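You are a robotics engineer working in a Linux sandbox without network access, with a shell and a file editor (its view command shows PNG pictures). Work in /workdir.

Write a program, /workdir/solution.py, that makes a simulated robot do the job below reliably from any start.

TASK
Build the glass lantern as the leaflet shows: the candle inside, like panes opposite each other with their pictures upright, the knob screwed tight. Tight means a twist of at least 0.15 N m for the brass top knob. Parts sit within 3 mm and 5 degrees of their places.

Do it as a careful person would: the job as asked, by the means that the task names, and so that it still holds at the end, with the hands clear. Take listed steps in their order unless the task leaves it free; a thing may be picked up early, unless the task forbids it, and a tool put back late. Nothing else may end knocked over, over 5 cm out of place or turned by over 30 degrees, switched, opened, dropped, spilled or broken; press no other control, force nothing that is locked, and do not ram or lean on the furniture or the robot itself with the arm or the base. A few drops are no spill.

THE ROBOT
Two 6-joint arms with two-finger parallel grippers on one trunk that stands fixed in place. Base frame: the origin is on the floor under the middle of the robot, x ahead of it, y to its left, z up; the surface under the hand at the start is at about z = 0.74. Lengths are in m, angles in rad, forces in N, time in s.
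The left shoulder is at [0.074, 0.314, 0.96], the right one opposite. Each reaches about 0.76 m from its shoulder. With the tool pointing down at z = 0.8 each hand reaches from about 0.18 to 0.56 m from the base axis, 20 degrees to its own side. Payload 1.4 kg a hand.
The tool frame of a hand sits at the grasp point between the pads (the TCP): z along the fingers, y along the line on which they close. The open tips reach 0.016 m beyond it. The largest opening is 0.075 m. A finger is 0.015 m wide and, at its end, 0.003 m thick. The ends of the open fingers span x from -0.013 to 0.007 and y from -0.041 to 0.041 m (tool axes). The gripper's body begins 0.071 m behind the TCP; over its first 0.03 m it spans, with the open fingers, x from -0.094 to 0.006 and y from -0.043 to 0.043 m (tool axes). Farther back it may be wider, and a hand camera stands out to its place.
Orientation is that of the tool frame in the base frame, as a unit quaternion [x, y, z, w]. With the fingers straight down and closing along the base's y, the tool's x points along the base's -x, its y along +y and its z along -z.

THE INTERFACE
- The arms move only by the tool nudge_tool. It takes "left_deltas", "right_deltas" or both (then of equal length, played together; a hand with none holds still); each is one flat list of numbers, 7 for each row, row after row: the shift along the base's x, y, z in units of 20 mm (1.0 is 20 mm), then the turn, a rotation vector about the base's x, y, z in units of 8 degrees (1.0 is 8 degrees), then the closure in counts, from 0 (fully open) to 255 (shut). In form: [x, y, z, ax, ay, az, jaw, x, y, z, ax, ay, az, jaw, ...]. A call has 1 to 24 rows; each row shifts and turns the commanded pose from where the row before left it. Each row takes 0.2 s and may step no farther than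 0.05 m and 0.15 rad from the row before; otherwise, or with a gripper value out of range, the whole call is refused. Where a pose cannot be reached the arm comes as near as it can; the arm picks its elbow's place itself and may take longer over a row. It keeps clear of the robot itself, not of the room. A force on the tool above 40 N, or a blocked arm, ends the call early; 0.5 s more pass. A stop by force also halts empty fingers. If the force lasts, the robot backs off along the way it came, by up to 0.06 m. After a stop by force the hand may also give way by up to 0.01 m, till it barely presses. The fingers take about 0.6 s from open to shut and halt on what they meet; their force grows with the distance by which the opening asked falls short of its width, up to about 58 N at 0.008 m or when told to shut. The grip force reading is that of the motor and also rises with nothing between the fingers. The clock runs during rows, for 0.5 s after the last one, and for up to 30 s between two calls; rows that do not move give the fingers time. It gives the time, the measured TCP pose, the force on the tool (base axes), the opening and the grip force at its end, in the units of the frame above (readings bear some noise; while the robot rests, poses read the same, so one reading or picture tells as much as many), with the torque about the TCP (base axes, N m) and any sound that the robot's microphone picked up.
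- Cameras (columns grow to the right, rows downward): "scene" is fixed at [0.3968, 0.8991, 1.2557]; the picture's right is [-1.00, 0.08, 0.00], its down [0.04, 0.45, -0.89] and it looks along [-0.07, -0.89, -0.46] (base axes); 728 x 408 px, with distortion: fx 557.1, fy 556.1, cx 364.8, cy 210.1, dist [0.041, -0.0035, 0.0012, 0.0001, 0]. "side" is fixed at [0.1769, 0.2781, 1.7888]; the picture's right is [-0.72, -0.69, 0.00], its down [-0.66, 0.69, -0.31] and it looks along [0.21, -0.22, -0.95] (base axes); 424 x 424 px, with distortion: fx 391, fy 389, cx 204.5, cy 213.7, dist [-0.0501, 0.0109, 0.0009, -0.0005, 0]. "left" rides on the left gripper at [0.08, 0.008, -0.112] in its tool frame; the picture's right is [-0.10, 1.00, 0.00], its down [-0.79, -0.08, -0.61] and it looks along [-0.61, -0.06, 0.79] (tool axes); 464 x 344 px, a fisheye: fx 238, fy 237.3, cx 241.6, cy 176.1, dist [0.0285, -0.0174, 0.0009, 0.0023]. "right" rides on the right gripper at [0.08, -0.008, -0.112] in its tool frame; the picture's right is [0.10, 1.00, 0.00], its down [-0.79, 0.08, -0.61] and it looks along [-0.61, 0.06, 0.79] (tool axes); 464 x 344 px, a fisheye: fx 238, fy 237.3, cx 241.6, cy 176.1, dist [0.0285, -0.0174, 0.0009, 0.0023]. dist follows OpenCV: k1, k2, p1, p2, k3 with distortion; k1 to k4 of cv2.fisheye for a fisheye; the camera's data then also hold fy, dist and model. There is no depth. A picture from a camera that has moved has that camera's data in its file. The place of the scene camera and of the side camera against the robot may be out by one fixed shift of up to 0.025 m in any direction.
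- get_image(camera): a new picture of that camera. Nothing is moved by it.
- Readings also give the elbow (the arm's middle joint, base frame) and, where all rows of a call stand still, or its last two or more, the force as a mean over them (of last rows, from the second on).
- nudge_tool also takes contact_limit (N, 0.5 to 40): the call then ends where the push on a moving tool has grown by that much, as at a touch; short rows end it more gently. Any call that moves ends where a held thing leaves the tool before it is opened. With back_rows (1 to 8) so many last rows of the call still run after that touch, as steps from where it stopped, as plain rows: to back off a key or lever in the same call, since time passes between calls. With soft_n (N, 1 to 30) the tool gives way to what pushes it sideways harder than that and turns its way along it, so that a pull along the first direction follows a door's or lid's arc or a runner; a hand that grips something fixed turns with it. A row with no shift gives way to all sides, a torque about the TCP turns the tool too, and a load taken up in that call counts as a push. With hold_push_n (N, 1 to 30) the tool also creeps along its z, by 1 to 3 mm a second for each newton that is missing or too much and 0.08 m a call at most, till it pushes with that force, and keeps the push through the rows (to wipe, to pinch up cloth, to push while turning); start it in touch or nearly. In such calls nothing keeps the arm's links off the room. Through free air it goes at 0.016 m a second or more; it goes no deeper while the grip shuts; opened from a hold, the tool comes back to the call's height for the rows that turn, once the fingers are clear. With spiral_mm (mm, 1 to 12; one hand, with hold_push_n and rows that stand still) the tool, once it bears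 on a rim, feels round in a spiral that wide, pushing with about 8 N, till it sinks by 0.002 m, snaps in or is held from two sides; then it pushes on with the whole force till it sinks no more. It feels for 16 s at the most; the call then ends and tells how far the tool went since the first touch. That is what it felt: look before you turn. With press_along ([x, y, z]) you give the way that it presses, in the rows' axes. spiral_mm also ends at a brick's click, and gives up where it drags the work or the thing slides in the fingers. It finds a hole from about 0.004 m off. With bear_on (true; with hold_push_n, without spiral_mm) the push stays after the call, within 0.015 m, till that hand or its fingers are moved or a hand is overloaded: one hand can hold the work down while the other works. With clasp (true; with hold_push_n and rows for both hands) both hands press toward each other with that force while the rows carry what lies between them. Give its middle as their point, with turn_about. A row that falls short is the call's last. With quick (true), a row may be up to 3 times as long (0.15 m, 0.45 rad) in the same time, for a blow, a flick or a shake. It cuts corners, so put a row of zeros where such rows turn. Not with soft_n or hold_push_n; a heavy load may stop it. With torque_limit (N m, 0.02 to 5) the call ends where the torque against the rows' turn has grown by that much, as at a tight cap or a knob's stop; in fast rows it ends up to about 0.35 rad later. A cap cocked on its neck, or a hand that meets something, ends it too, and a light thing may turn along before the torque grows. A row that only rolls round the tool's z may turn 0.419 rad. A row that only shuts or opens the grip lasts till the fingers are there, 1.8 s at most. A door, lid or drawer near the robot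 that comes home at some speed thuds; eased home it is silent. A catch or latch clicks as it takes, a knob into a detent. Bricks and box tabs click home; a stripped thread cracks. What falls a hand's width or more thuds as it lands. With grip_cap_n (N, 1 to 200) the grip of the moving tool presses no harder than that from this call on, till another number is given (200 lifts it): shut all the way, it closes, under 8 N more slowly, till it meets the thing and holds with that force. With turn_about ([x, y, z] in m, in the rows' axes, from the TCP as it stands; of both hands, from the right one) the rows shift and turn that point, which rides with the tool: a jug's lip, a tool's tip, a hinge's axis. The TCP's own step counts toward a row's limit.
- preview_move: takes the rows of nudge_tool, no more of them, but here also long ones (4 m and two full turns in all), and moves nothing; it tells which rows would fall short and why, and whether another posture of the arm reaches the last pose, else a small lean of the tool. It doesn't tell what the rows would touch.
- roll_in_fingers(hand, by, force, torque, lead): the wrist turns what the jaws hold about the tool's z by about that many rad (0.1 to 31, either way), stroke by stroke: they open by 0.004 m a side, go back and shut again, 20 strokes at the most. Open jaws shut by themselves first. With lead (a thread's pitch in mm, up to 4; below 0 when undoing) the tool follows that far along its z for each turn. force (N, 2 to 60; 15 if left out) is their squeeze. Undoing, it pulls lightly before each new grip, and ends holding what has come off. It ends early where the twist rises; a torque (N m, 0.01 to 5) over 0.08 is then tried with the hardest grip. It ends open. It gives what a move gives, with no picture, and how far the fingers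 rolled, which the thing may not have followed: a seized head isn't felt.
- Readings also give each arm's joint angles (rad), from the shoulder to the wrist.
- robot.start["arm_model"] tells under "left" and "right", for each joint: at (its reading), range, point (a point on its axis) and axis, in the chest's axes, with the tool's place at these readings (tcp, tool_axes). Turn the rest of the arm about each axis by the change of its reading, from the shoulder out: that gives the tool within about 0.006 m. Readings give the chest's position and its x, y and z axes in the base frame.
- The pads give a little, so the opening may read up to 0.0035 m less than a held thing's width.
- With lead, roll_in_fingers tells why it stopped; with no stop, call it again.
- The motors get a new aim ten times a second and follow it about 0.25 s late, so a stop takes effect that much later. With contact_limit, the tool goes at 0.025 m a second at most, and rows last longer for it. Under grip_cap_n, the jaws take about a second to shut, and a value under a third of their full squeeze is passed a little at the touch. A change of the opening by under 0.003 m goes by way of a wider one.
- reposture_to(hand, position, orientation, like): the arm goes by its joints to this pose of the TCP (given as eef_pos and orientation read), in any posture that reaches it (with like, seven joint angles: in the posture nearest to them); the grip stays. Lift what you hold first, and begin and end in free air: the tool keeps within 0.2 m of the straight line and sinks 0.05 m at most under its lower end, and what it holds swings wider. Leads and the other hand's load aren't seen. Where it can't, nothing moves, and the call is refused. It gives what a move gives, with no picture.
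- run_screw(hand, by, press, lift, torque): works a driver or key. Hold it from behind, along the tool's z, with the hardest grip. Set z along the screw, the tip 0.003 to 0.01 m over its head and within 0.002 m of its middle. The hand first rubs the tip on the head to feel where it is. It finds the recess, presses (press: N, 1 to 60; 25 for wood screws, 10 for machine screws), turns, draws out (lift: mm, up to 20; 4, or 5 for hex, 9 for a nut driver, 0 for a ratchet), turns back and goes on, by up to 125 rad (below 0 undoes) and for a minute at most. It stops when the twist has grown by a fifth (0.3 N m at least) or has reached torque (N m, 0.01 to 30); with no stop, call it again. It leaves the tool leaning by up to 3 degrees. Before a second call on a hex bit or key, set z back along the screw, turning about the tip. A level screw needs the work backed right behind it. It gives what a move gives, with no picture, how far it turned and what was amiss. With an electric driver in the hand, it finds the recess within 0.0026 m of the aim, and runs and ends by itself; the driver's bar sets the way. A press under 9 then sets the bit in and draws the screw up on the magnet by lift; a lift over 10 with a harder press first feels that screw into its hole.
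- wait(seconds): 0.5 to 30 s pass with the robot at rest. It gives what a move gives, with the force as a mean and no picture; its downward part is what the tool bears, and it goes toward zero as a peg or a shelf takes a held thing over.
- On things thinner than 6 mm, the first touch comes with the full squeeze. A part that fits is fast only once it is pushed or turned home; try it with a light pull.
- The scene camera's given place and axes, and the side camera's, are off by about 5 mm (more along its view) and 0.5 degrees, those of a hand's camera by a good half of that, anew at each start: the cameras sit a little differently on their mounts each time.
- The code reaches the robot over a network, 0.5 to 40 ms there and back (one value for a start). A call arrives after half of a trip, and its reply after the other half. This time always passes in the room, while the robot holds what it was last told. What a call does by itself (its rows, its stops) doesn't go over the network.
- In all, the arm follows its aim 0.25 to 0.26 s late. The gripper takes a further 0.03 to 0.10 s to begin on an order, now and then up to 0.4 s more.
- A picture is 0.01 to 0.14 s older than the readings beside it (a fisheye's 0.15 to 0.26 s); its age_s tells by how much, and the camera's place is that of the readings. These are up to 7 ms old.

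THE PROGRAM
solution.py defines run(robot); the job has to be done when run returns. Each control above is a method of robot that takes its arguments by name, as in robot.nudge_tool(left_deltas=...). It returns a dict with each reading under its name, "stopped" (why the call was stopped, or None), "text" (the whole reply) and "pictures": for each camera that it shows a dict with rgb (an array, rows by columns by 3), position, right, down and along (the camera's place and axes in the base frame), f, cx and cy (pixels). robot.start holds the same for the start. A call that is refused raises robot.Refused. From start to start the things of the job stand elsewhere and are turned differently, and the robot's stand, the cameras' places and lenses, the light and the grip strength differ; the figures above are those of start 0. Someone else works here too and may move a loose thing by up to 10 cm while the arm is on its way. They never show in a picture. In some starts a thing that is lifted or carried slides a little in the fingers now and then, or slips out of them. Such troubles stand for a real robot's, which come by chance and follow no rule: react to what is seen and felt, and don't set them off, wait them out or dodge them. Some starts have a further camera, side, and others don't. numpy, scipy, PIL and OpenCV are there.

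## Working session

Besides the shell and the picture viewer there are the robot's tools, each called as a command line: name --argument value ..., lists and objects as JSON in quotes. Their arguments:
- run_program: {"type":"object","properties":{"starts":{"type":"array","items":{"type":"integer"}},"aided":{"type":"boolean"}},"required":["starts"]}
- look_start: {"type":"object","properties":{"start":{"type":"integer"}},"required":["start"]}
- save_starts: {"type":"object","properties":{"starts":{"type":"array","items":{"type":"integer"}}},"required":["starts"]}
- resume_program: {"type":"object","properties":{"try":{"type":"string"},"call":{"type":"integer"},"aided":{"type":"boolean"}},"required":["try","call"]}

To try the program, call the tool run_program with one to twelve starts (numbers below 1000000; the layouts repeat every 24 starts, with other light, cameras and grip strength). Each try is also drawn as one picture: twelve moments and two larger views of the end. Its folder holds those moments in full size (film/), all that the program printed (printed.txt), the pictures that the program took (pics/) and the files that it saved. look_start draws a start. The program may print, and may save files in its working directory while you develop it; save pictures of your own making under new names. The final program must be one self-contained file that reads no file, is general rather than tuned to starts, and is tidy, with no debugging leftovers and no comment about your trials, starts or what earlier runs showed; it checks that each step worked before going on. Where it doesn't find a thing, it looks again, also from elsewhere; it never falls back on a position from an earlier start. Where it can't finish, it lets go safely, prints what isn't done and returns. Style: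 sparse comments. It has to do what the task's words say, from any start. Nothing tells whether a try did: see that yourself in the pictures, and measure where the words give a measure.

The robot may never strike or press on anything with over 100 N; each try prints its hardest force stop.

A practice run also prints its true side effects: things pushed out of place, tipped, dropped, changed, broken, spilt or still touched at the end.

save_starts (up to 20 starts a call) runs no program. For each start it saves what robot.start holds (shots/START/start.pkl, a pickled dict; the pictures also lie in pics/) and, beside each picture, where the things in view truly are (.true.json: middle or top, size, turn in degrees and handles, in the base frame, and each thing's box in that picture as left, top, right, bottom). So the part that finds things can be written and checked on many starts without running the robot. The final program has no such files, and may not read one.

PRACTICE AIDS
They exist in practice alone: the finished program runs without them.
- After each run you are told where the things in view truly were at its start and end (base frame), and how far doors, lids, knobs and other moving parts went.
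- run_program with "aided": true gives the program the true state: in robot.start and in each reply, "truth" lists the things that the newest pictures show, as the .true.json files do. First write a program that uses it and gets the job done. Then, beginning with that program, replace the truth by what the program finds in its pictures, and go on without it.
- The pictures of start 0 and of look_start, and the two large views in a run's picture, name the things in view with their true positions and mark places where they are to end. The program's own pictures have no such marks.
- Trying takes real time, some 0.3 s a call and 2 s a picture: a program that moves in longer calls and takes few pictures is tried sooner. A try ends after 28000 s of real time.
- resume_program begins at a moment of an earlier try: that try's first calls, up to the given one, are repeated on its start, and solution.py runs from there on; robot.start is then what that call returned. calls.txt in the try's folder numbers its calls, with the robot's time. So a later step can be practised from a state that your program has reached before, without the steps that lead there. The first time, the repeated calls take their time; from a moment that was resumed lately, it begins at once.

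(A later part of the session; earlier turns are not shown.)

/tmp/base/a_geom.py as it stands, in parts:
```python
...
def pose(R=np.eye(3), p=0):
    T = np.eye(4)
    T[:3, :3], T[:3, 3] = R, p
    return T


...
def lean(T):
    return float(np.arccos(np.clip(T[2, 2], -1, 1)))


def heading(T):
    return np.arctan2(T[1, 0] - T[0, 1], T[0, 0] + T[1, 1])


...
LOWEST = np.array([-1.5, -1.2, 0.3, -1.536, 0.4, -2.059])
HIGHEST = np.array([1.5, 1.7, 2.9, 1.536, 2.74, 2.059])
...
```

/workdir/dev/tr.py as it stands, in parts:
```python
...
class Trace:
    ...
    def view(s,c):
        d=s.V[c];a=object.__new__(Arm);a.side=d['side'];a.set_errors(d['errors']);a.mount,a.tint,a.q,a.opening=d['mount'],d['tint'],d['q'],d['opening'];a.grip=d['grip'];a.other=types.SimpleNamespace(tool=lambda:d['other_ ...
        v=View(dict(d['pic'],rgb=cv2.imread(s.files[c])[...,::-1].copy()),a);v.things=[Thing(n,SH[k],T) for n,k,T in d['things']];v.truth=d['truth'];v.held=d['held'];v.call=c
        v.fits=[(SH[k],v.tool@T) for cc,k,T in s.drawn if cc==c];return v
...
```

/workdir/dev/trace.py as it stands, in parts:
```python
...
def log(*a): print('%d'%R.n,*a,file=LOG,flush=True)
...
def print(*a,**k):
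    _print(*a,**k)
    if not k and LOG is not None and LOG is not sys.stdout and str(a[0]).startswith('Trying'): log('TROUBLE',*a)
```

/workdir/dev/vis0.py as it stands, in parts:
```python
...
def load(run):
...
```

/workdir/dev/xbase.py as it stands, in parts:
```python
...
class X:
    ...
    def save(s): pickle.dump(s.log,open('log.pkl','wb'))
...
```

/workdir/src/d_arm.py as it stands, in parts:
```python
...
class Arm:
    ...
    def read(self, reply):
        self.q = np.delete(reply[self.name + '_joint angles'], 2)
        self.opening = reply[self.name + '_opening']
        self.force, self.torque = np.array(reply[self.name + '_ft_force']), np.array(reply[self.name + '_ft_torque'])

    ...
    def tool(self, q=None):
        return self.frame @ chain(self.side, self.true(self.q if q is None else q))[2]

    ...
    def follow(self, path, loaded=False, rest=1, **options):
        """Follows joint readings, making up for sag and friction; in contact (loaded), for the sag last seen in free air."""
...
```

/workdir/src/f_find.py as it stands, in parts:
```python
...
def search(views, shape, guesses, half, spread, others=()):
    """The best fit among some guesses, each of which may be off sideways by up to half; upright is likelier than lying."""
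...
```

```bash
cd /workdir && cat > /tmp/m.py <<'EOF'
import sys
sys.argv=['x'];exec(open('/workdir/dev/tr.py').read())
np.set_printoptions(precision=1,suppress=True,linewidth=220)
t=Trace('044_start107')
print(type(t.moves),len(t.moves)); 
m=t.moves[0] if isinstance(t.moves,list) else None
print(m)
EOF
OMP_NUM_THREADS=1 python /tmp/m.py | cut -c1-900; sed -n 584,600p runs/044_start107/calls.txt | cut -c1-220; cat dev/trace.py
```

```text
<class 'list'> 730
(1, 'nudge_tool', {'right_deltas': [-0.7852565966932429, -0.25407750126311135, 0.23409273727757474, -0.0053387699838378265, -0.002956563161158561, -0.9631391138713895, 0.0, -0.7281290728303774, -0.19338171336898413, 0.17051546530357786, 0.004170876471387873, 0.016171965004175008, -0.9351963107466835, 0.0, -0.7059806020070738, -0.1364610975727154, 0.15786392937310878, 0.0033850484759401713, 0.01638111651645683, -0.9351734983896711, 0.0, -0.6800648161423408, -0.0843042538059724, 0.14507966581815412, 0.0026410765043444937, 0.016727419342153674, -0.935144965250055, 0.0, -0.6510582553376317, -0.03709044608322665, 0.13217652208069586, 0.0019517727636529788, 0.01720653292772786, -0.9351107117469588, 0.0, -0.6188077441215175, 0.005935927417169418, 0.119155637467655, 0.0021054243982288733, 0.017149860875106115, -0.9350790545727058, 0.0, 0.0, 0.0, 0.0, 0.0, 0.0, 0.0, 0.0, 0.0, 0.0, 0.0, 0.0, 0.0, 
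584 978.9 s nudge_tool
585 979.0 s get_image
586 980.2 s nudge_tool
587 981.1 s nudge_tool
588 982.1 s nudge_tool
589 983.0 s nudge_tool
590 984.0 s nudge_tool
591 984.9 s nudge_tool
592 985.9 s nudge_tool
593 986.8 s nudge_tool
594 987.8 s nudge_tool
595 989.5 s nudge_tool
596 990.9 s nudge_tool
597 992.8 s nudge_tool
598 992.9 s get_image
599 998.6 s nudge_tool
600 999.6 s nudge_tool


# ================= dev only
import pickle,sys,os,time,glob,traceback,json
np.set_printoptions(precision=1,suppress=True,linewidth=220)
SHAPES={'plinth':PLINTH,'roof':ROOF,'post':POST,'rack':RACK,'board':BOARD,'pane0':PANES[0],'pane1':PANES[1],'cup':CUP,'candle':CANDLE,'cowl':COWL,'knob':KNOB}
TRUE={'lantern plinth':'plinth','lantern roof':'roof','pane board':'rack','roof board':'board','grooved post':'post','starfish pane':'pane','sand dollar pane':'pane','brass candle cup':'cup','stub candle':'candle','copper cowl':'cowl','brass top knob':'knob'}
CLASSES={c.__name__:c for c in(Thing,Arm,Calibration,View,Builder,Shape,Solid,Fit)}
def shape_name(s): return next((k for k,v in SHAPES.items() if v is s),None)
def _plan(*a): return Plan(*a)
def _new(n): return object.__new__(CLASSES[n])
class Pk(pickle.Pickler):
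    def persistent_id(s,o):
        if isinstance(o,Rec): return 'robot'
        if isinstance(o,Shape) and shape_name(o): return 'S'+shape_name(o)
        if o is _new: return 'new'
        if o is _plan: return 'plan'
    def reducer_override(s,o):
        if type(o).__name__=='Plan': return _plan,tuple(o)
        if type(o).__name__ in CLASSES:
            d=o.__dict__
            if isinstance(o,View): d={k:v for k,v in d.items() if k in('arm','q','opening','call')}
            return _new,(type(o).__name__,),d
        return NotImplemented
def restore(f,robot):
    u=pickle.Unpickler(open(f,'rb'));u.persistent_load=lambda i:robot if i=='robot' else _new if i=='new' else _plan if i=='plan' else SHAPES[i[1:]];return u.load()
class Rec:
    def __init__(s,robot): s._r=robot;s.start=robot.start;s.Refused=robot.Refused;s.n=0;s.last=robot.start;s.truth=[];s.moves=[]
    def __getattr__(s,n):
        f=getattr(s._r,n)
        def g(**k):
            r=f(**k);s.n+=1
            if n=='get_image': s.truth=r.get('truth') or []
            else:
                s.last=r;s.moves.append((s.n,n,k,{a:b for a,b in r.items() if a not in('pictures','truth')}))
                if r.get('stopped') or n!='nudge_tool' or any(w in r['text'] for w in('reach','sound','heard','click','thud')): log('  !!',n,r.get('stopped'),'|',' '.join(l for l in r['text'].split('\n') if not l.startswith(('left_','right_','chest','clock')))[:420])
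            return r
        return g
R=None;LOG=None;VIEWS=[];DRAWN=[]
def log(*a): print('%d'%R.n,*a,file=LOG,flush=True)
def err(t):
    c=[x for x in R.truth if TRUE.get(x['name'])==t.name]
    if not c: return ''
    m=apply(t.pose,np.array([0,0,{'plinth':.013,'roof':.029,'candle':.0185}.get(t.name,t.shape.middle[2])]));x=min(c,key=lambda x:norm(m-x['centre']))
    return 'err%s t%.0f/%d'%(nums((m-x['centre'])*1e3),np.degrees(lean(t.pose)),x['tilt'])
def nums(x): return '['+' '.join('%.1f'%v for v in x)+']'
def mm(T): x=untwist(T);return nums(x[:3]*1e3)+nums(np.degrees(x[3:]))
def terr(t):
    c=[x for x in R.truth if TRUE.get(x['name'])==t.name]
    if not c: return None,0
    m=apply(t.pose,np.array([0,0,{'plinth':.013,'roof':.029,'candle':.0185}.get(t.name,t.shape.middle[2])]));x=min(c,key=lambda x:norm(m-x['centre']));return (m-x['centre'])*1e3,x['tilt']
def rel(t):
    (a,k),(b,_)=terr(t),terr(B.plinth)
    return '' if a is None or b is None else 'rel%s t%d'%(nums((a-b)@(B.plinth.pose@SEAT)[:3,:3]),k)
def wrap(cls,name,after):
    f=getattr(cls,name,None)
    if f is None: return
    def g(s,*a,**k):
        t=time.process_time();r=f(s,*a,**k);after(s,r,time.process_time()-t,*a,**k);return r
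    setattr(cls,name,g)
def drawn(v,t,T=None): DRAWN.append((v.call,shape_name(t.shape),inv(v.tool)@(t.pose if T is None else T)))
def w_look(s,v,dt):
    v.call=R.n;VIEWS.append(dict(call=R.n,side=s.side,q=v.q,opening=v.opening,errors=s.errors,mount=s.mount,tint=s.tint,truth=R.truth,held=s.held and s.held.name,grip=s.grip,tool=v.tool,other_hand=[x[1:] for x in v.other_hand],things=[(t.name,shape_name(t.shape),t.pose) for t in B.things+B.boards],pic=dict(f=v.focal[0],fy=v.focal[1],cx=v.centre[0],cy=v.centre[1],dist=v.dist[:-1][::-1])))
wrap(Arm,'look',w_look)
_search=search
def search(*a,**k):
    global LASTFIT
    LASTFIT=_search(*a,**k);return LASTFIT
def w_resight(s,r,dt,t,views,*a,**k): views and drawn(views[-1],t,LASTFIT.pose);log('  resight',t.name,r,'m%.2f f%.2f n%d'%(LASTFIT.match,LASTFIT.fill,LASTFIT.count),err(t),'%.1fs'%dt)
wrap(Builder,'resight',w_resight)
def w_held(s,f,dt,arm,vs,*a,**k):
    t=arm.held;[drawn(v,t) for v in vs];g='m%d n%d g'%(f.match*100,f.count)+mm(inv(arm.grip)@pose(DOWN))
    if SEAT is None: log('  held',t.name,g,'op%.1f'%(arm.opening*1e3),err(t))
    else: log('  work',WORK,'off'+mm(inv(s.target(t,SEAT))@t.pose),rel(t),g)
wrap(Builder,'sight_held',w_held)
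_work=Builder.sight_work
def sight_work(s,views,*a,**k):
    global WORK
    try: return _work(s,views,*a,**k)
    finally:
        sights,M,C=s.debug;del s.debug
        for v,sh,links,_ in sights: DRAWN.append((v.call,shape_name(sh),inv(v.tool)@functools.reduce(np.matmul,[l.pose for l in links[2*(v is not views[0]):]])))
        WORK=' | '.join(' '.join('%d'%(m*100) if c>15 else '-' for m,c in zip(*x)) for x in zip(M,C))
        if SEAT is None or s.plinth.lost: log('  work',WORK,err(s.plinth))
Builder.sight_work=sight_work
SEAT=None;_insert=Builder.insert
def insert(s,arm,seat,*a,**k):
    global SEAT
    SEAT=seat;log(' insert',arm.held.name)
    try: r=_insert(s,arm,seat,*a,**k)
    finally: SEAT=None
    log(' inserted',arm.held and mm(inv(s.plinth.pose@seat)@arm.held.pose),'F',arm.force);SEAT=None;return r
Builder.insert=insert
def w_slide(s,r,dt,T,*a,**k):
    if SEAT is not None and s.held is not None and a and a[0]<.0045: log('    slide',mm(inv(B.plinth.pose@SEAT)@s.held.pose),'aim z %.1f'%((inv(B.plinth.pose@SEAT)@T@s.grip)[2,3]*1e3),'F',s.force)
wrap(Arm,'slide',w_slide)
_pick=Builder.pick
def pick(s,t,p): log(' pick',t.name,'%s cost %.2f pitch %.0f lean %s'%(p.arm.name,p.cost,np.degrees(np.arctan2(-p.grasp[0,2],-p.grasp[2,2])),p.lean));return _pick(s,t,p)
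Builder.pick=pick
def w_misfit(s,r,dt,t,seat,views):
    for v in views: drawn(v,t,LASTF.pose)
    log('  misfit',t.name,'m%.2f n%d'%(LASTF.match,LASTF.count),mm(inv(s.target(t,seat))@LASTF.pose),'true',truerel(t,seat))
wrap(Builder,'misfit',w_misfit)
wrap(Builder,'leaning_pane',lambda s,r,dt:log('  leaning',r and s.panes.index(r),'%.1fs'%dt,'true',[x['tilt'] for x in R.truth if x['name']=='grooved post']))
wrap(Builder,'caught',lambda s,r,dt,a:log('  caught',r))
def w_Fit(s,*a,**k):
    global LASTF
    LASTF=s
wrap(Fit,'__init__',w_Fit)
wrap(Builder,'locate',lambda s,r,dt,t,v:log('  locate',t.name,r,len(v),err(t),'%.1fs'%dt))
wrap(Builder,'set_down',lambda s,r,dt,a,g:log('  set down at',nums(g[:3,3]*1e3)))
def truerel(t,seat):
    c=[x for x in R.truth if TRUE.get(x['name'])==t.name];p=[x for x in R.truth if x['name']=='lantern plinth']
    if not c or not p: return ''
    m=apply(seat,np.array([0,0,{'roof':.029,'candle':.0185}.get(t.name,t.shape.middle[2])-.013]));m=B.plinth.pose[:3,:3]@m+p[0]['centre'];x=min(c,key=lambda x:norm(m-x['centre']));return nums((x['centre']-m)*1e3)+' t%d'%x['tilt']
def w_follow(s,r,dt,path,loaded=False,**k):
    if 'torque_limit' in k or k.get('rest')==3: log('    turn',r,len(path),'T %.2f'%s.torque[2])
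wrap(Arm,'follow',w_follow)
_follow=Arm.follow
def follow(s,path,loaded=False,**k):
    q0,d0=s.q,s.drag;r=_follow(s,path,loaded,**k);FOLLOW.append((R.n,s.side,loaded,len(path),q0,d0,s.goal,s.aim,s.drag,s.q,s.force,bool(s.held)));return r
FOLLOW=[];Arm.follow=follow
wrap(Builder,'route',lambda s,r,dt,*a:(len(r)>1 or dt>1) and log('  route',len(r),'%.1fs'%dt))
wrap(Builder,'sites',lambda s,r,dt,*a,**k:log(' sites',len(r),[('%.2f'%x[0],[t.name for t in x[1]],mm(x[-1])) for x in r[:1]],'%.1fs'%dt))
def patch(B):
    import copy
    B.left.other,B.right.other=B.right,B.left
    for t in B.things+B.boards+B.fixtures: t.__dict__.setdefault('play',np.eye(4));t.__dict__.setdefault('lost',False);t.__dict__.setdefault('fallen',False)
    for a in B.arms:
        a.__dict__.setdefault('sag',a.__dict__.get('bias'));a.__dict__.setdefault('drag',np.zeros(6));a.__dict__.setdefault('goal',a.q);a.__dict__.setdefault('swept',True);a.__dict__.setdefault('plan',None);a.__dict__.setdefault('engaged',False);a.__dict__.setdefault('bumped',False);a.__dict__.setdefault('sighted',None)
        if not hasattr(a,'lens'): a.lens=pickle.load(open('/workdir/runs/006_start32/log.pkl','rb'))[0][2]['pictures'][a.name]
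def run(robot):
    global R,LOG,B
    cv2.setNumThreads(1);R=Rec(robot);LOG=open('log.txt','w');cfg=dict(until=UNTIL);first=0
    key=lambda r:np.r_[r['left_joint angles'],r['right_joint angles']]
    if robot.start['clock']>0:
        I=[pickle.load(open(f,'rb')) for f in glob.glob('/workdir/dev/states/*.idx')];i=min(I,key=lambda i:norm(i['key']-key(robot.start))+abs(i['clock']-robot.start['clock'])*1e-4)
        assert norm(i['key']-key(robot.start))<.02
        B=restore(i['file'],R);patch(B);R.n=i['call'];first=i['step'];log('RESUMED',i['file'],norm(i['key']-key(robot.start)))
    else: B=Builder(R)
    k=-1
    def attempt(s,step):
        nonlocal k
        k=s.surveyed+s.placed+sum(t.done for t in s.things)
        if k>=cfg['until']: raise KeyboardInterrupt
        t0=time.process_time()
        try: _attempt(s,step)
        except Exception as e:
            if not isinstance(e,Trouble): log('Error',traceback.format_exc()[-900:])
            raise
        k=s.surveyed+s.placed+sum(t.done for t in s.things)-1;f=os.path.abspath('state%d.pkl'%(k+1))
        Pk(open(f,'wb')).dump(B);call=R.moves[-1][0]
        pickle.dump(dict(file=f,key=key(R.last),clock=R.last['clock'],call=call,step=k+1),open('/workdir/dev/states/%s_%d.idx'%(os.path.basename(os.getcwd()),k+1),'wb'))
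        log('STEP',k,'done; resume at call',call,'clock %.0f cpu %.0f'%(R.last['clock'],time.process_time()-t0))
        if k==0: log(*[t.name+' '+err(t)+' LOST'*t.lost+';' for t in B.things if t.name not in('post','pane')])
    _attempt=Builder.attempt;Builder.attempt=attempt
    try:
        if robot.start['clock']>0 and not hasattr(B,'placed'):
            B.surveyed,B.placed=True,first>1;B.sides=B.choose_sides(B.plinth.pose)[1]
            for t in B.things: t.done=t.seat is not None;t.arm=None
        r=B.build();B.withdraw();print('FAILED %d %s'%(k,r) if r else 'ended');log('END',r)
    except BaseException as e:
        log(traceback.format_exc()[-900:]);print('FAILED',k,repr(e));Pk(open('statefail.pkl','wb')).dump(B)
    finally: pickle.dump((VIEWS,DRAWN,R.moves),open('trace.pkl','wb'));pickle.dump(FOLLOW,open('follow.pkl','wb'))
_print=print
def print(*a,**k):
    _print(*a,**k)
    if not k and LOG is not None and LOG is not sys.stdout and str(a[0]).startswith('Trying'): log('TROUBLE',*a)
```

```bash
cd /workdir && cat > /tmp/m.py <<'EOF'
import sys
sys.argv=['x'];exec(open('/workdir/dev/tr.py').read())
np.set_printoptions(precision=1,suppress=True,linewidth=220)
t=Trace('044_start107')
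v=t.view(585);a=v.arm
for n,name,k,r in t.moves:
    if 583<=n<=598:
        q=np.delete(r['right_joint angles'],2);T=a.tool(q);K=T@a.grip
        d=np.array(k.get('right_deltas',[0]*7)).reshape(-1,7)
        print(n,len(d),'d',d[:,:3].sum(0)*20,'jaw',d[-1,6].round(),'knob',K[:3,3]*1e3,'lean %.1f'%np.degrees(lean(K)),'F',np.array(r['right_ft_force']),'op %.1f'%(r['right_opening']*1e3),r['stopped'],{x:y for x,y in k.items() if 'delt' not in x})
for c in (585,598):
    print([ (x['centre'],x['tilt']) for x in t.V[c]['truth'] if 'knob' in x['name'] or 'board' in x['name']])
print([(x.name,x.pose[:3,3]*1e3,np.degrees(heading(x.pose))) for x in v.things if x.name in('board','rack','plinth')])
EOF
OMP_NUM_THREADS=1 python /tmp/m.py | cut -c1-250; OMP_NUM_THREADS=1 python dev/tr.py 044_start107 a 3 3 130 585 598 603r
```

```text
583 24 d [-124.9  161.4  -74.1] jaw 255.0 knob [273.7 -27.7 764.8] lean 0.3 F [-1.5 -3.2 -0.3] op 26.7 None {}
584 2 d [0. 0. 0.] jaw 255.0 knob [273.7 -27.7 764.8] lean 0.3 F [-0.4  0.1  0.2] op 26.7 None {}
586 3 d [  0.3  -2.7 -17.1] jaw 255.0 knob [276.  -25.6 750.4] lean 0.8 F [-0.5 -0.2  1.3] op 26.7 None {}
587 2 d [-1.  -2.9 -1.4] jaw 255.0 knob [276.8 -25.3 749.7] lean 1.0 F [-0.2 -0.3 -0.8] op 26.7 None {}
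588 2 d [-1.8 -3.2 -0.7] jaw 255.0 knob [276.9 -25.  749.2] lean 1.3 F [ 0.8 -0.5  0.3] op 26.7 None {}
589 2 d [-1.7 -2.9 -0.5] jaw 255.0 knob [276.9 -25.  749.2] lean 1.3 F [-0.1  1.   0.4] op 26.7 None {}
590 2 d [-1.7 -2.9 -0.4] jaw 255.0 knob [276.3 -26.  749.4] lean 0.9 F [-0.3  0.3  0.7] op 26.7 None {}
591 2 d [-1.3 -2.4 -0.6] jaw 255.0 knob [276.2 -27.2 749.9] lean 0.6 F [-1.  -0.1  1.4] op 26.7 None {}
592 2 d [-1.5 -1.6 -0.9] jaw 255.0 knob [276.3 -26.  749.4] lean 0.9 F [-0.1 -0.1  0.9] op 26.7 None {}
593 2 d [-1.3 -2.4 -0.5] jaw 255.0 knob [275.7 -26.6 749.4] lean 0.7 F [-0.6  0.2  1.1] op 26.7 None {}
594 2 d [-0.8 -2.1 -0.6] jaw 255.0 knob [276.2 -27.1 749. ] lean 0.8 F [-0.7 -0.3  1.8] op 26.7 None {}
595 6 d [ -1.5  -1.5 -11.3] jaw 255.0 knob [277.6 -23.4 745.9] lean 1.7 F [-0.6 -1.1  2.8] op 26.7 None {'contact_limit': 16}
596 3 d [0. 0. 0.] jaw 119.0 knob [277.7 -22.5 746.1] lean 2.0 F [-1.1 -0.3  2.8] op 39.5 None {}
597 7 d [-0.6 11.8 50.4] jaw 119.0 knob [259.1 -43.  777.5] lean 4.6 F [-0.1 -0.7 -0.8] op 39.5 None {}
[([0.275, -0.029, 0.78], 0), ([0.448, -0.28, 0.746], 0), ([0.446, 0.345, 0.749], 0)]
[([0.257, -0.042, 0.754], 94), ([0.448, -0.28, 0.746], 0), ([0.446, 0.345, 0.749], 0)]
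[('plinth', array([353.7, 103.1, 740.7]), np.float64(-59.98599108899087)), ('rack', array([445.1, 346.2, 739.8]), np.float64(3.650905375360827)), ('board', array([ 448.7, -279.5,  740.1]), np.float64(0.0005458199789280907))]
```

View /workdir/v/a.png

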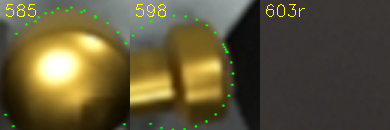

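```bash
cd /workdir && cat > /tmp/m.py <<'EOF'
import sys
sys.argv=['x'];exec(open('/workdir/dev/tr.py').read())
np.set_printoptions(precision=3,suppress=True,linewidth=220)
t=Trace('044_start107')
F={f[0]:f for f in pickle.load(open(t.dir+'/follow.pkl','rb'))}
for n,name,k,r in t.moves:
    if 583<=n<=600:
        q=np.array(r['right_joint angles'])
        print(n,q,'aim',F[n][7] if n in F else '', np.array(r['right_eef_pos']),[l for l in r['text'].split('\n') if not l.startswith(('left_','right_','chest','clock'))])
print(LOWEST,HIGHEST)
EOF
OMP_NUM_THREADS=1 python /tmp/m.py | cut -c1-330; sed -n 95,199p src/a_geom.py
```

```text
583 [ 1.037  0.653  0.     1.782  0.84   1.676 -0.96 ] aim  [ 0.273 -0.044  0.792] ["right joints allow a turn about the tool's z of: [3.142, -1.047]"]
584 [ 1.037  0.653  0.     1.782  0.84   1.676 -0.96 ] aim [ 1.039  0.66   1.769  0.847  1.678 -0.956] [ 0.274 -0.044  0.792] ["right joints allow a turn about the tool's z of: [3.142, -1.047]"]
586 [ 1.038  0.684  0.     1.796  0.782  1.682 -0.96 ] aim [ 1.039  0.695  1.792  0.792  1.687 -0.961] [ 0.275 -0.042  0.778] ["right joints allow a turn about the tool's z of: [3.142, -1.047]"]
587 [ 1.037  0.684  0.     1.799  0.775  1.682 -0.965] aim [ 1.037  0.697  1.798  0.793  1.687 -0.965] [ 0.276 -0.042  0.776] ["right joints allow a turn about the tool's z of: [3.142, -1.047]"]
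588 [ 1.038  0.682  0.     1.805  0.766  1.684 -0.963] aim [ 1.037  0.699  1.802  0.8    1.686 -0.963] [ 0.276 -0.042  0.776] ["right joints allow a turn about the tool's z of: [3.142, -1.047]"]
589 [ 1.038  0.682  0.     1.805  0.766  1.684 -0.963] aim [ 1.035  0.703  1.803  0.812  1.683 -0.964] [ 0.276 -0.042  0.776] ["right joints allow a turn about the tool's z of: [3.142, -1.047]", 'the right forearm leant on something, up to 4 N']
590 [ 1.037  0.684  0.     1.801  0.775  1.682 -0.963] aim [ 1.034  0.706  1.803  0.823  1.68  -0.964] [ 0.275 -0.043  0.777] ["right joints allow a turn about the tool's z of: [3.142, -1.047]"]
591 [ 1.035  0.684  0.     1.799  0.782  1.681 -0.965] aim [ 1.033  0.708  1.806  0.828  1.68  -0.965] [ 0.275 -0.043  0.777] ["right joints allow a turn about the tool's z of: [3.142, -1.047]"]
592 [ 1.037  0.684  0.     1.801  0.775  1.682 -0.963] aim [ 1.035  0.71   1.81   0.829  1.681 -0.963] [ 0.276 -0.043  0.776] ["right joints allow a turn about the tool's z of: [3.142, -1.047]", 'the right forearm leant on something, up to 6 N']
593 [ 1.037  0.684  0.     1.801  0.778  1.681 -0.963] aim [ 1.035  0.712  1.813  0.834  1.681 -0.963] [ 0.275 -0.043  0.777] ["right joints allow a turn about the tool's z of: [3.142, -0.524]", 'the right forearm leant on something, up to 5 N']
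594 [ 1.035  0.684  0.     1.803  0.775  1.681 -0.963] aim [ 1.034  0.714  1.815  0.838  1.682 -0.964] [ 0.275 -0.043  0.776] ["right joints allow a turn about the tool's z of: [3.142, -0.524]", 'the right forearm leant on something, up to 5 N']
595 [ 1.037  0.688  0.     1.808  0.749  1.681 -0.962] aim [ 1.036  0.742  1.824  0.808  1.683 -0.964] [ 0.277 -0.04   0.773] ["right joints allow a turn about the tool's z of: [3.142, -0.349]", 'the right forearm leant on something, up to 10 N']
596 [ 1.038  0.686  0.     1.81   0.744  1.681 -0.962] aim  [ 0.277 -0.039  0.773] ["right joints allow a turn about the tool's z of: [3.142, -0.349]", 'the right forearm leant on something, up to 10 N']
597 [ 1.054  0.637  0.     1.772  0.951  1.681 -0.946] aim [ 1.055  0.634  1.76   0.958  1.681 -0.943] [ 0.259 -0.058  0.806] ["right joints allow a turn about the tool's z of: [3.142, -0.175]", 'the right forearm leant on something, up to 9 N']
599 [-0.77  -0.051  0.     1.871  1.374  1.555  0.105] aim  [ 0.21  -0.436  0.984] ["right joints allow a turn about the tool's z of: [2.094, -2.269]"]
600 [-0.77  -0.051  0.     1.871  1.374  1.555  0.103] aim [-0.768 -0.052  1.87   1.373  1.549  0.112] [ 0.21  -0.436  0.984] ["right joints allow a turn about the tool's z of: [2.094, -2.269]"]
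[-1.5   -1.2    0.3   -1.536  0.4   -2.059] [1.5   1.7   2.9   1.536 2.74  2.059]
    return float(np.arccos(np.clip(T[2, 2], -1, 1)))


def heading(T):
    return np.arctan2(T[1, 0] - T[0, 1], T[0, 0] + T[1, 1])


def levelled(T):
    return pose(rz(heading(T)), T[:3, 3])


def turns(count):
    return [pose(rz(2 * np.pi * k / count)) for k in range(count)]


def aligned(T, other, folds):
    """T, turned by its own symmetry so that it points most nearly like the other pose."""
    angle, step = heading(inv(T) @ other), 2 * np.pi / folds
    return T @ pose(rz(angle if folds > 4 else step * round(angle / step)))


def corners(lo, hi):
    return np.array(list(itertools.product(*zip(lo, hi))), float)


class Solid:
    """A convex body, kept as its bounding planes."""

    def __init__(self, points):
        self.points = np.array(points, float)
        planes = np.unique(ConvexHull(self.points).equations.round(6), axis=0)
        self.normals, self.offsets = planes[:, :3], planes[:, 3]
        self.centre = self.points.mean(0)
        self.radius = norm(self.points - self.centre, axis=1).max()

    def distance(self, points):
        return (points @ self.normals.T + self.offsets).max(1)

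    def rind(self, step):
        """Points on the edges and faces, about one step apart."""
        rows = [self.points]
        for a, b, c in self.points[ConvexHull(self.points).simplices]:
            n = int(2 * max(norm(a - b), norm(b - c), norm(c - a)) / step) + 1
            rows += [a + (b - a) * i / n + np.outer(np.arange(n + 1 - i), c - a) / n for i in range(n + 1)]
        rows = np.vstack(rows)
        return rows[np.unique(np.round(rows / step), axis=0, return_index=True)[1]]

    def hides(self, points, eye, grow):
        start = points @ self.normals.T + self.offsets - grow
        end = self.normals @ eye + self.offsets - grow
        t = start / (start - end + 1e-12)
        enter = np.where(start > end, t, 0).max(1).clip(0)
        leave = np.where(start < end, t, 1).min(1).clip(None, 1)
        return enter < leave


# ---------------------------------------------------------------- kinematics

UPPER, FORE, FORE_ANGLE = 0.264, np.hypot(0.245, 0.06), np.arctan2(0.06, 0.245)
WRIST = np.array([0.044, 0, 0.1663])
LOWEST = np.array([-1.5, -1.2, 0.3, -1.536, 0.4, -2.059])
HIGHEST = np.array([1.5, 1.7, 2.9, 1.536, 2.74, 2.059])


def chain(side, q):
    """Joint points, joint axes and tool pose; side is 1 for the left arm, -1 for the right."""
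    R = rz(-side * q[0])
    base = np.array([0.06, 0.3 * side, 0.96])
    shoulder = base + 0.02 * R[:, 0]
    elbow = shoulder + R @ ry(q[1]) @ [0, 0, UPPER]
    pitch = elbow + R @ ry(q[1] + q[2] - np.pi / 2) @ [0.245, 0, 0.06]
    P = R @ ry(q[1] + q[2] + q[3] - np.pi)
    wrist = pitch - 0.074 * P[:, 2]
    Q = P @ rx(side * (q[4] - np.pi / 2))
    tool = Q @ rz(side * q[5]) @ DOWN
    axes = np.array([-side * Z, R[:, 1], R[:, 1], R[:, 1], side * P[:, 0], side * Q[:, 2]])
    return np.array([base, shoulder, elbow, pitch, wrist, wrist]), axes, pose(tool, wrist + tool @ WRIST)


def joints_for(side, T):
    """Joint angles for a tool pose; out of reach, the elbow comes out nearly straight."""
    R = T[:3, :3]
    w = T[:3, 3] - R @ WRIST - [0.06, 0.3 * side, 0.96]
    yaw = np.arctan2(w[1], w[0])
    M = rz(-yaw) @ R @ DOWN
    phi = np.arctan2(M[0, 2], M[2, 2])
    r, z = np.hypot(w[0], w[1]) - 0.02 + 0.074 * np.sin(phi), w[2] + 0.074 * np.cos(phi)
    span = np.hypot(r, z)
    bend = np.arccos(min(0.993, max(-1, (span ** 2 - UPPER ** 2 - FORE ** 2) / (2 * UPPER * FORE))))
    lift = np.arctan2(r, z) - np.arctan2(FORE * np.sin(bend), UPPER + FORE * np.cos(bend))
    return np.array([-side * yaw, lift, bend + FORE_ANGLE, phi + np.pi - lift - bend - FORE_ANGLE,
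                     np.pi / 2 - side * np.arcsin(min(1, max(-1, M[1, 2]))), side * np.arctan2(M[1, 0], M[1, 1])])


def leeway(q):
    """How far the joints keep from their limits and the elbow from being stretched."""
    return min((q - LOWEST).min(), (HIGHEST - q).min(), q[2] - 0.5)


def sag_torques(side, q):
    points, axes, tool = chain(side, q)
    places = np.array([points[1:3].mean(0), points[2:4].mean(0), points[4], apply(tool, np.array([-0.04, 0, -0.11]))])
    carried = np.array([[0, 0, 0, 0], [1.4, 1, 0.5, 1], [0, 1, 0.5, 1], [0, 0, 0.5, 1], [0, 0, 0, 1], [0, 0, 0, 1]])
    lever = carried @ places - carried.sum(1)[:, None] * points
    return 9.81 * (axes[:, 1] * lever[:, 0] - axes[:, 0] * lever[:, 1])
```

```bash
cd /workdir && cat > /tmp/m.py <<'EOF'
import sys,pickle,glob,os,re
for d in sorted(glob.glob('/workdir/runs/*')):
    if int(os.path.basename(d)[:3])<26 or not os.path.exists(d+'/trace.pkl'): continue
    try: V,D,M=pickle.load(open(d+'/trace.pkl','rb'))
    except Exception as e: continue
    L=[(n,re.findall(r'the (\w+ \w+) leant on (.*?), up to (\d+)',r['text'])) for n,_,k,r in M if 'leant' in r['text']]
    if L: print(os.path.basename(d),[(n,[(a,c) for a,b,c in x]) for n,x in L][:8])
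    odd={l for n,_,k,r in M for l in r['text'].split('\n') if not l.startswith(('left_','right_','chest','clock','right joints','left joints')) and 'leant' not in l}
    odd={re.sub(r'[-\d.]+','#',l)[:110] for l in odd}
    ODD=globals().setdefault('ODD',{})
    for l in odd: ODD[l]=ODD.get(l,0)+1
for l,c in ODD.items(): print(c,l)
EOF
OMP_NUM_THREADS=1 python /tmp/m.py | cut -c1-260; ls runs/044_start107 runs/044_start107/film
```

```text
044_start107 [(589, [('right forearm', '4')]), (592, [('right forearm', '6')]), (593, [('right forearm', '5')]), (594, [('right forearm', '5')]), (595, [('right forearm', '10')]), (596, [('right forearm', '10')]), (597, [('right forearm', '9')])]
3 left hand out of reach, approached as far as the arm can: row # (row #: the arm would meet the robot's body; s
3 left hand out of reach, approached as far as the arm can: row # (row #: joint # at its end (# is at the should
32 stopped in row # (left hand): the torque grew by the amount asked; the commanded pose is now the measured one
10 stopped in row # (right hand): the held thing left the tool; the commanded pose is now the measured one
1 heard: thud, thud, thud
4 heard: thud
1 right hand out of reach, approached as far as the arm can: row # (row #: joint # at its end (# is at the shoul
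3 stopped in row # (right hand): the torque grew by the amount asked; the commanded pose is now the measured one
3 stopped in row # (left hand): the held thing left the tool; the commanded pose is now the measured one
1 left hand out of reach, approached as far as the arm can: row # (row #: the arm would meet the other arm; shor
1 right hand out of reach, approached as far as the arm can: row # (row #: the arm would meet the robot's body; 
1 stops so far: #, the hardest at # N
1 stopped in row # (left hand): the force on the tool passed its limit at # N (the readings are from after the s
1 stopped in row # (left hand): the force on the tool changed by as much as was asked; the commanded pose now li
runs/044_start107:
calls.txt
film
film.png
follow.pkl
log.txt
pics
printed.txt
solution.py
state1.pkl
state10.pkl
state11.pkl
state12.pkl
state13.pkl
state14.pkl
state2.pkl
state3.pkl
state4.pkl
state5.pkl
state6.pkl
state7.pkl
state8.pkl
state9.pkl
trace.pkl

runs/044_start107/film:
00_0s.png
01_49s.png
02_119s.png
03_212s.png
04_331s.png
05_456s.png
06_696s.png
07_911s.png
08_1121s.png
09_1387s.png
10_1624s.png
11_1983s.png
```

```bash
cd /workdir && python - <<'EOF'
from PIL import Image
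im=[Image.open('runs/044_start107/film/'+n) for n in ('06_696s.png','07_911s.png','08_1121s.png')]
print([i.size for i in im])
a=Image.open('start0/pics/000_scene.png').convert('RGB');print(a.size)
W=im[0].width;H=im[0].height
o=Image.new('RGB',(2*W,2*H))
for k,i in enumerate(im+[a]): o.paste(i,((k%2)*W,(k//2)*H))
o.save('v/a.png')
EOF
```

```text
[(640, 400), (640, 400), (640, 400)]
(728, 408)
```

View /workdir/v/a.png

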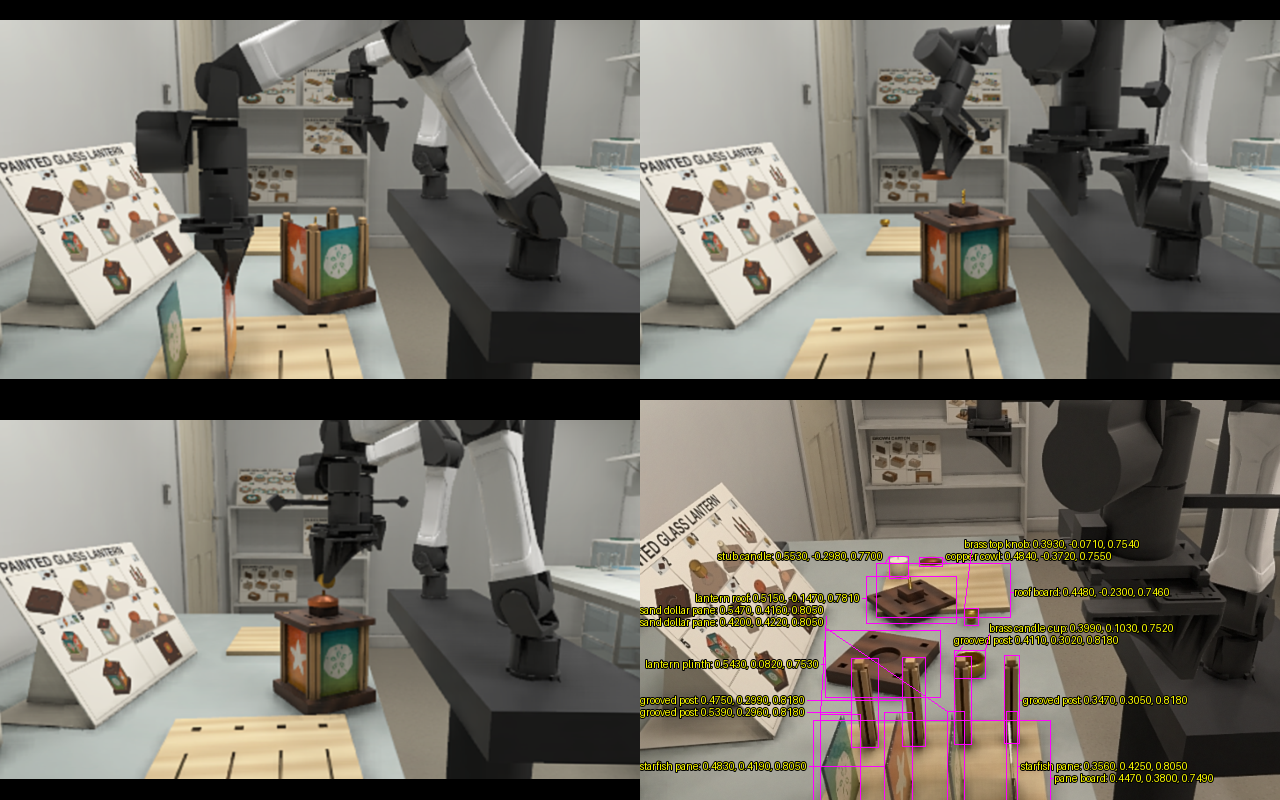

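```bash
cd /workdir && cat > /tmp/m.py <<'EOF'
import re,glob,os,collections,numpy as np
S=collections.defaultdict(list)
for d in sorted(glob.glob('/workdir/runs/*')):
    if int(os.path.basename(d)[:3])<36 or not os.path.exists(d+'/log.txt'): continue
    for l in open(d+'/log.txt'):
        m=re.search(r'resight (\w+) True m([\d.]+) f([-\d.]+) n(\d+) err\[(.*?)\] t(\d+)/(\d+)',l)
        if m: S['res',m[1],abs(int(m[6])-int(m[7]))>20].append((float(m[2]),float(m[3]),os.path.basename(d)[:3]+'/'+d.split('start')[1]+':'+l.split()[0]))
        m=re.search(r' held (\w+) m(\d+) n(\d+) .* t(\d+)/(\d+)',l)
        if m: S['held',m[1],abs(int(m[4])-int(m[5]))>20].append((int(m[2])/100,0,os.path.basename(d)[:3]+'/'+d.split('start')[1]+':'+l.split()[0]))
for k in sorted(S):
    v=sorted(S[k]);a=np.array([x[0] for x in v]);print(k,len(v),np.percentile(a,[5,25,50,100]).round(2),v[:4] if not k[2] else v[-4:])
EOF
python /tmp/m.py | cut -c1-250
```

```text
('held', 'candle', False) 57 [0.67 0.74 0.78 0.88] [(0.66, 0, '041/88:122'), (0.66, 0, '041/95:134'), (0.66, 0, '044/99:143'), (0.67, 0, '037/58:130')]
('held', 'cowl', False) 39 [0.46 0.62 0.68 0.86] [(0.19, 0, '040/68:172'), (0.43, 0, '040/68:117'), (0.46, 0, '040/68:114'), (0.48, 0, '040/68:176')]
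('held', 'cup', False) 62 [0.5  0.54 0.59 0.85] [(0.47, 0, '041/82:96'), (0.48, 0, '044/110:99'), (0.49, 0, '038/68:133'), (0.5, 0, '041/85:106')]
('held', 'knob', False) 79 [0.67 0.74 0.77 0.96] [(0.6, 0, '041/76:676'), (0.65, 0, '037/67:556'), (0.65, 0, '041/76:673'), (0.67, 0, '036/57:614')]
('held', 'knob', True) 17 [0.2  0.26 0.43 0.59] [(0.55, 0, '037/58:616'), (0.57, 0, '037/58:876'), (0.57, 0, '037/58:983'), (0.59, 0, '037/58:713')]
('held', 'pane', False) 5 [0.55 0.65 0.74 0.8 ] [(0.52, 0, '041/88:748'), (0.65, 0, '036/58:708'), (0.74, 0, '042/85:395'), (0.75, 0, '043/85:402')]
('held', 'plinth', False) 78 [0.74 0.79 0.81 0.89] [(0.72, 0, '037/67:66'), (0.73, 0, '036/57:66'), (0.73, 0, '041/85:69'), (0.74, 0, '036/57:69')]
('held', 'post', False) 2 [0.77 0.78 0.8  0.83] [(0.77, 0, '042/85:331'), (0.83, 0, '042/85:270')]
('held', 'roof', False) 2 [0.79 0.8  0.81 0.83] [(0.79, 0, '037/60:791'), (0.83, 0, '036/63:676')]
('res', 'candle', False) 150 [0.55 0.7  0.77 0.89] [(0.41, 0.75, '037/67:39'), (0.47, 0.81, '041/76:49'), (0.5, 0.8, '044/99:52'), (0.5, 0.97, '037/69:44')]
('res', 'cowl', False) 156 [0.53 0.61 0.75 0.93] [(0.4, 0.68, '040/68:144'), (0.43, 0.95, '037/69:39'), (0.45, 0.94, '041/76:39'), (0.48, 0.96, '044/114:43')]
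('res', 'cup', False) 158 [0.51 0.63 0.67 0.98] [(0.4, 0.8, '036/63:47'), (0.47, 0.9, '044/110:39'), (0.47, 0.96, '041/84:43'), (0.48, 0.97, '041/88:39')]
('res', 'knob', False) 187 [0.53 0.73 0.85 0.97] [(0.38, 0.8, '041/79:721'), (0.47, 0.79, '040/68:364'), (0.49, 0.76, '037/67:52'), (0.5, 0.76, '037/70:40')]
('res', 'knob', True) 35 [0.39 0.44 0.49 0.72] [(0.67, 0.84, '037/58:912'), (0.69, 0.84, '037/58:630'), (0.7, 0.82, '037/58:800'), (0.72, 0.8, '037/58:720')]
('res', 'pane', False) 168 [0.74 0.84 0.88 0.92] [(0.64, 0.97, '043/85:684'), (0.66, 0.63, '036/57:388'), (0.67, 0.67, '037/67:436'), (0.68, 0.4, '043/85:614')]
('res', 'plinth', False) 124 [0.72 0.81 0.84 0.92] [(0.39, 0.83, '041/79:56'), (0.45, 0.97, '036/63:92'), (0.58, 0.94, '041/79:54'), (0.65, 0.94, '037/55:54')]
('res', 'post', False) 375 [0.44 0.81 0.86 0.94] [(0.35, 0.75, '036/61:187'), (0.36, 0.8, '036/60:225'), (0.37, 0.69, '036/61:189'), (0.37, 0.74, '036/60:227')]
('res', 'post', True) 1 [0.46 0.46 0.46 0.46] [(0.46, 0.63, '041/94:283')]
('res', 'roof', False) 66 [0.76 0.82 0.85 0.91] [(0.64, 0.89, '037/70:506'), (0.73, 0.89, '037/67:491'), (0.74, 0.85, '037/67:489'), (0.76, 0.86, '037/55:511')]
```

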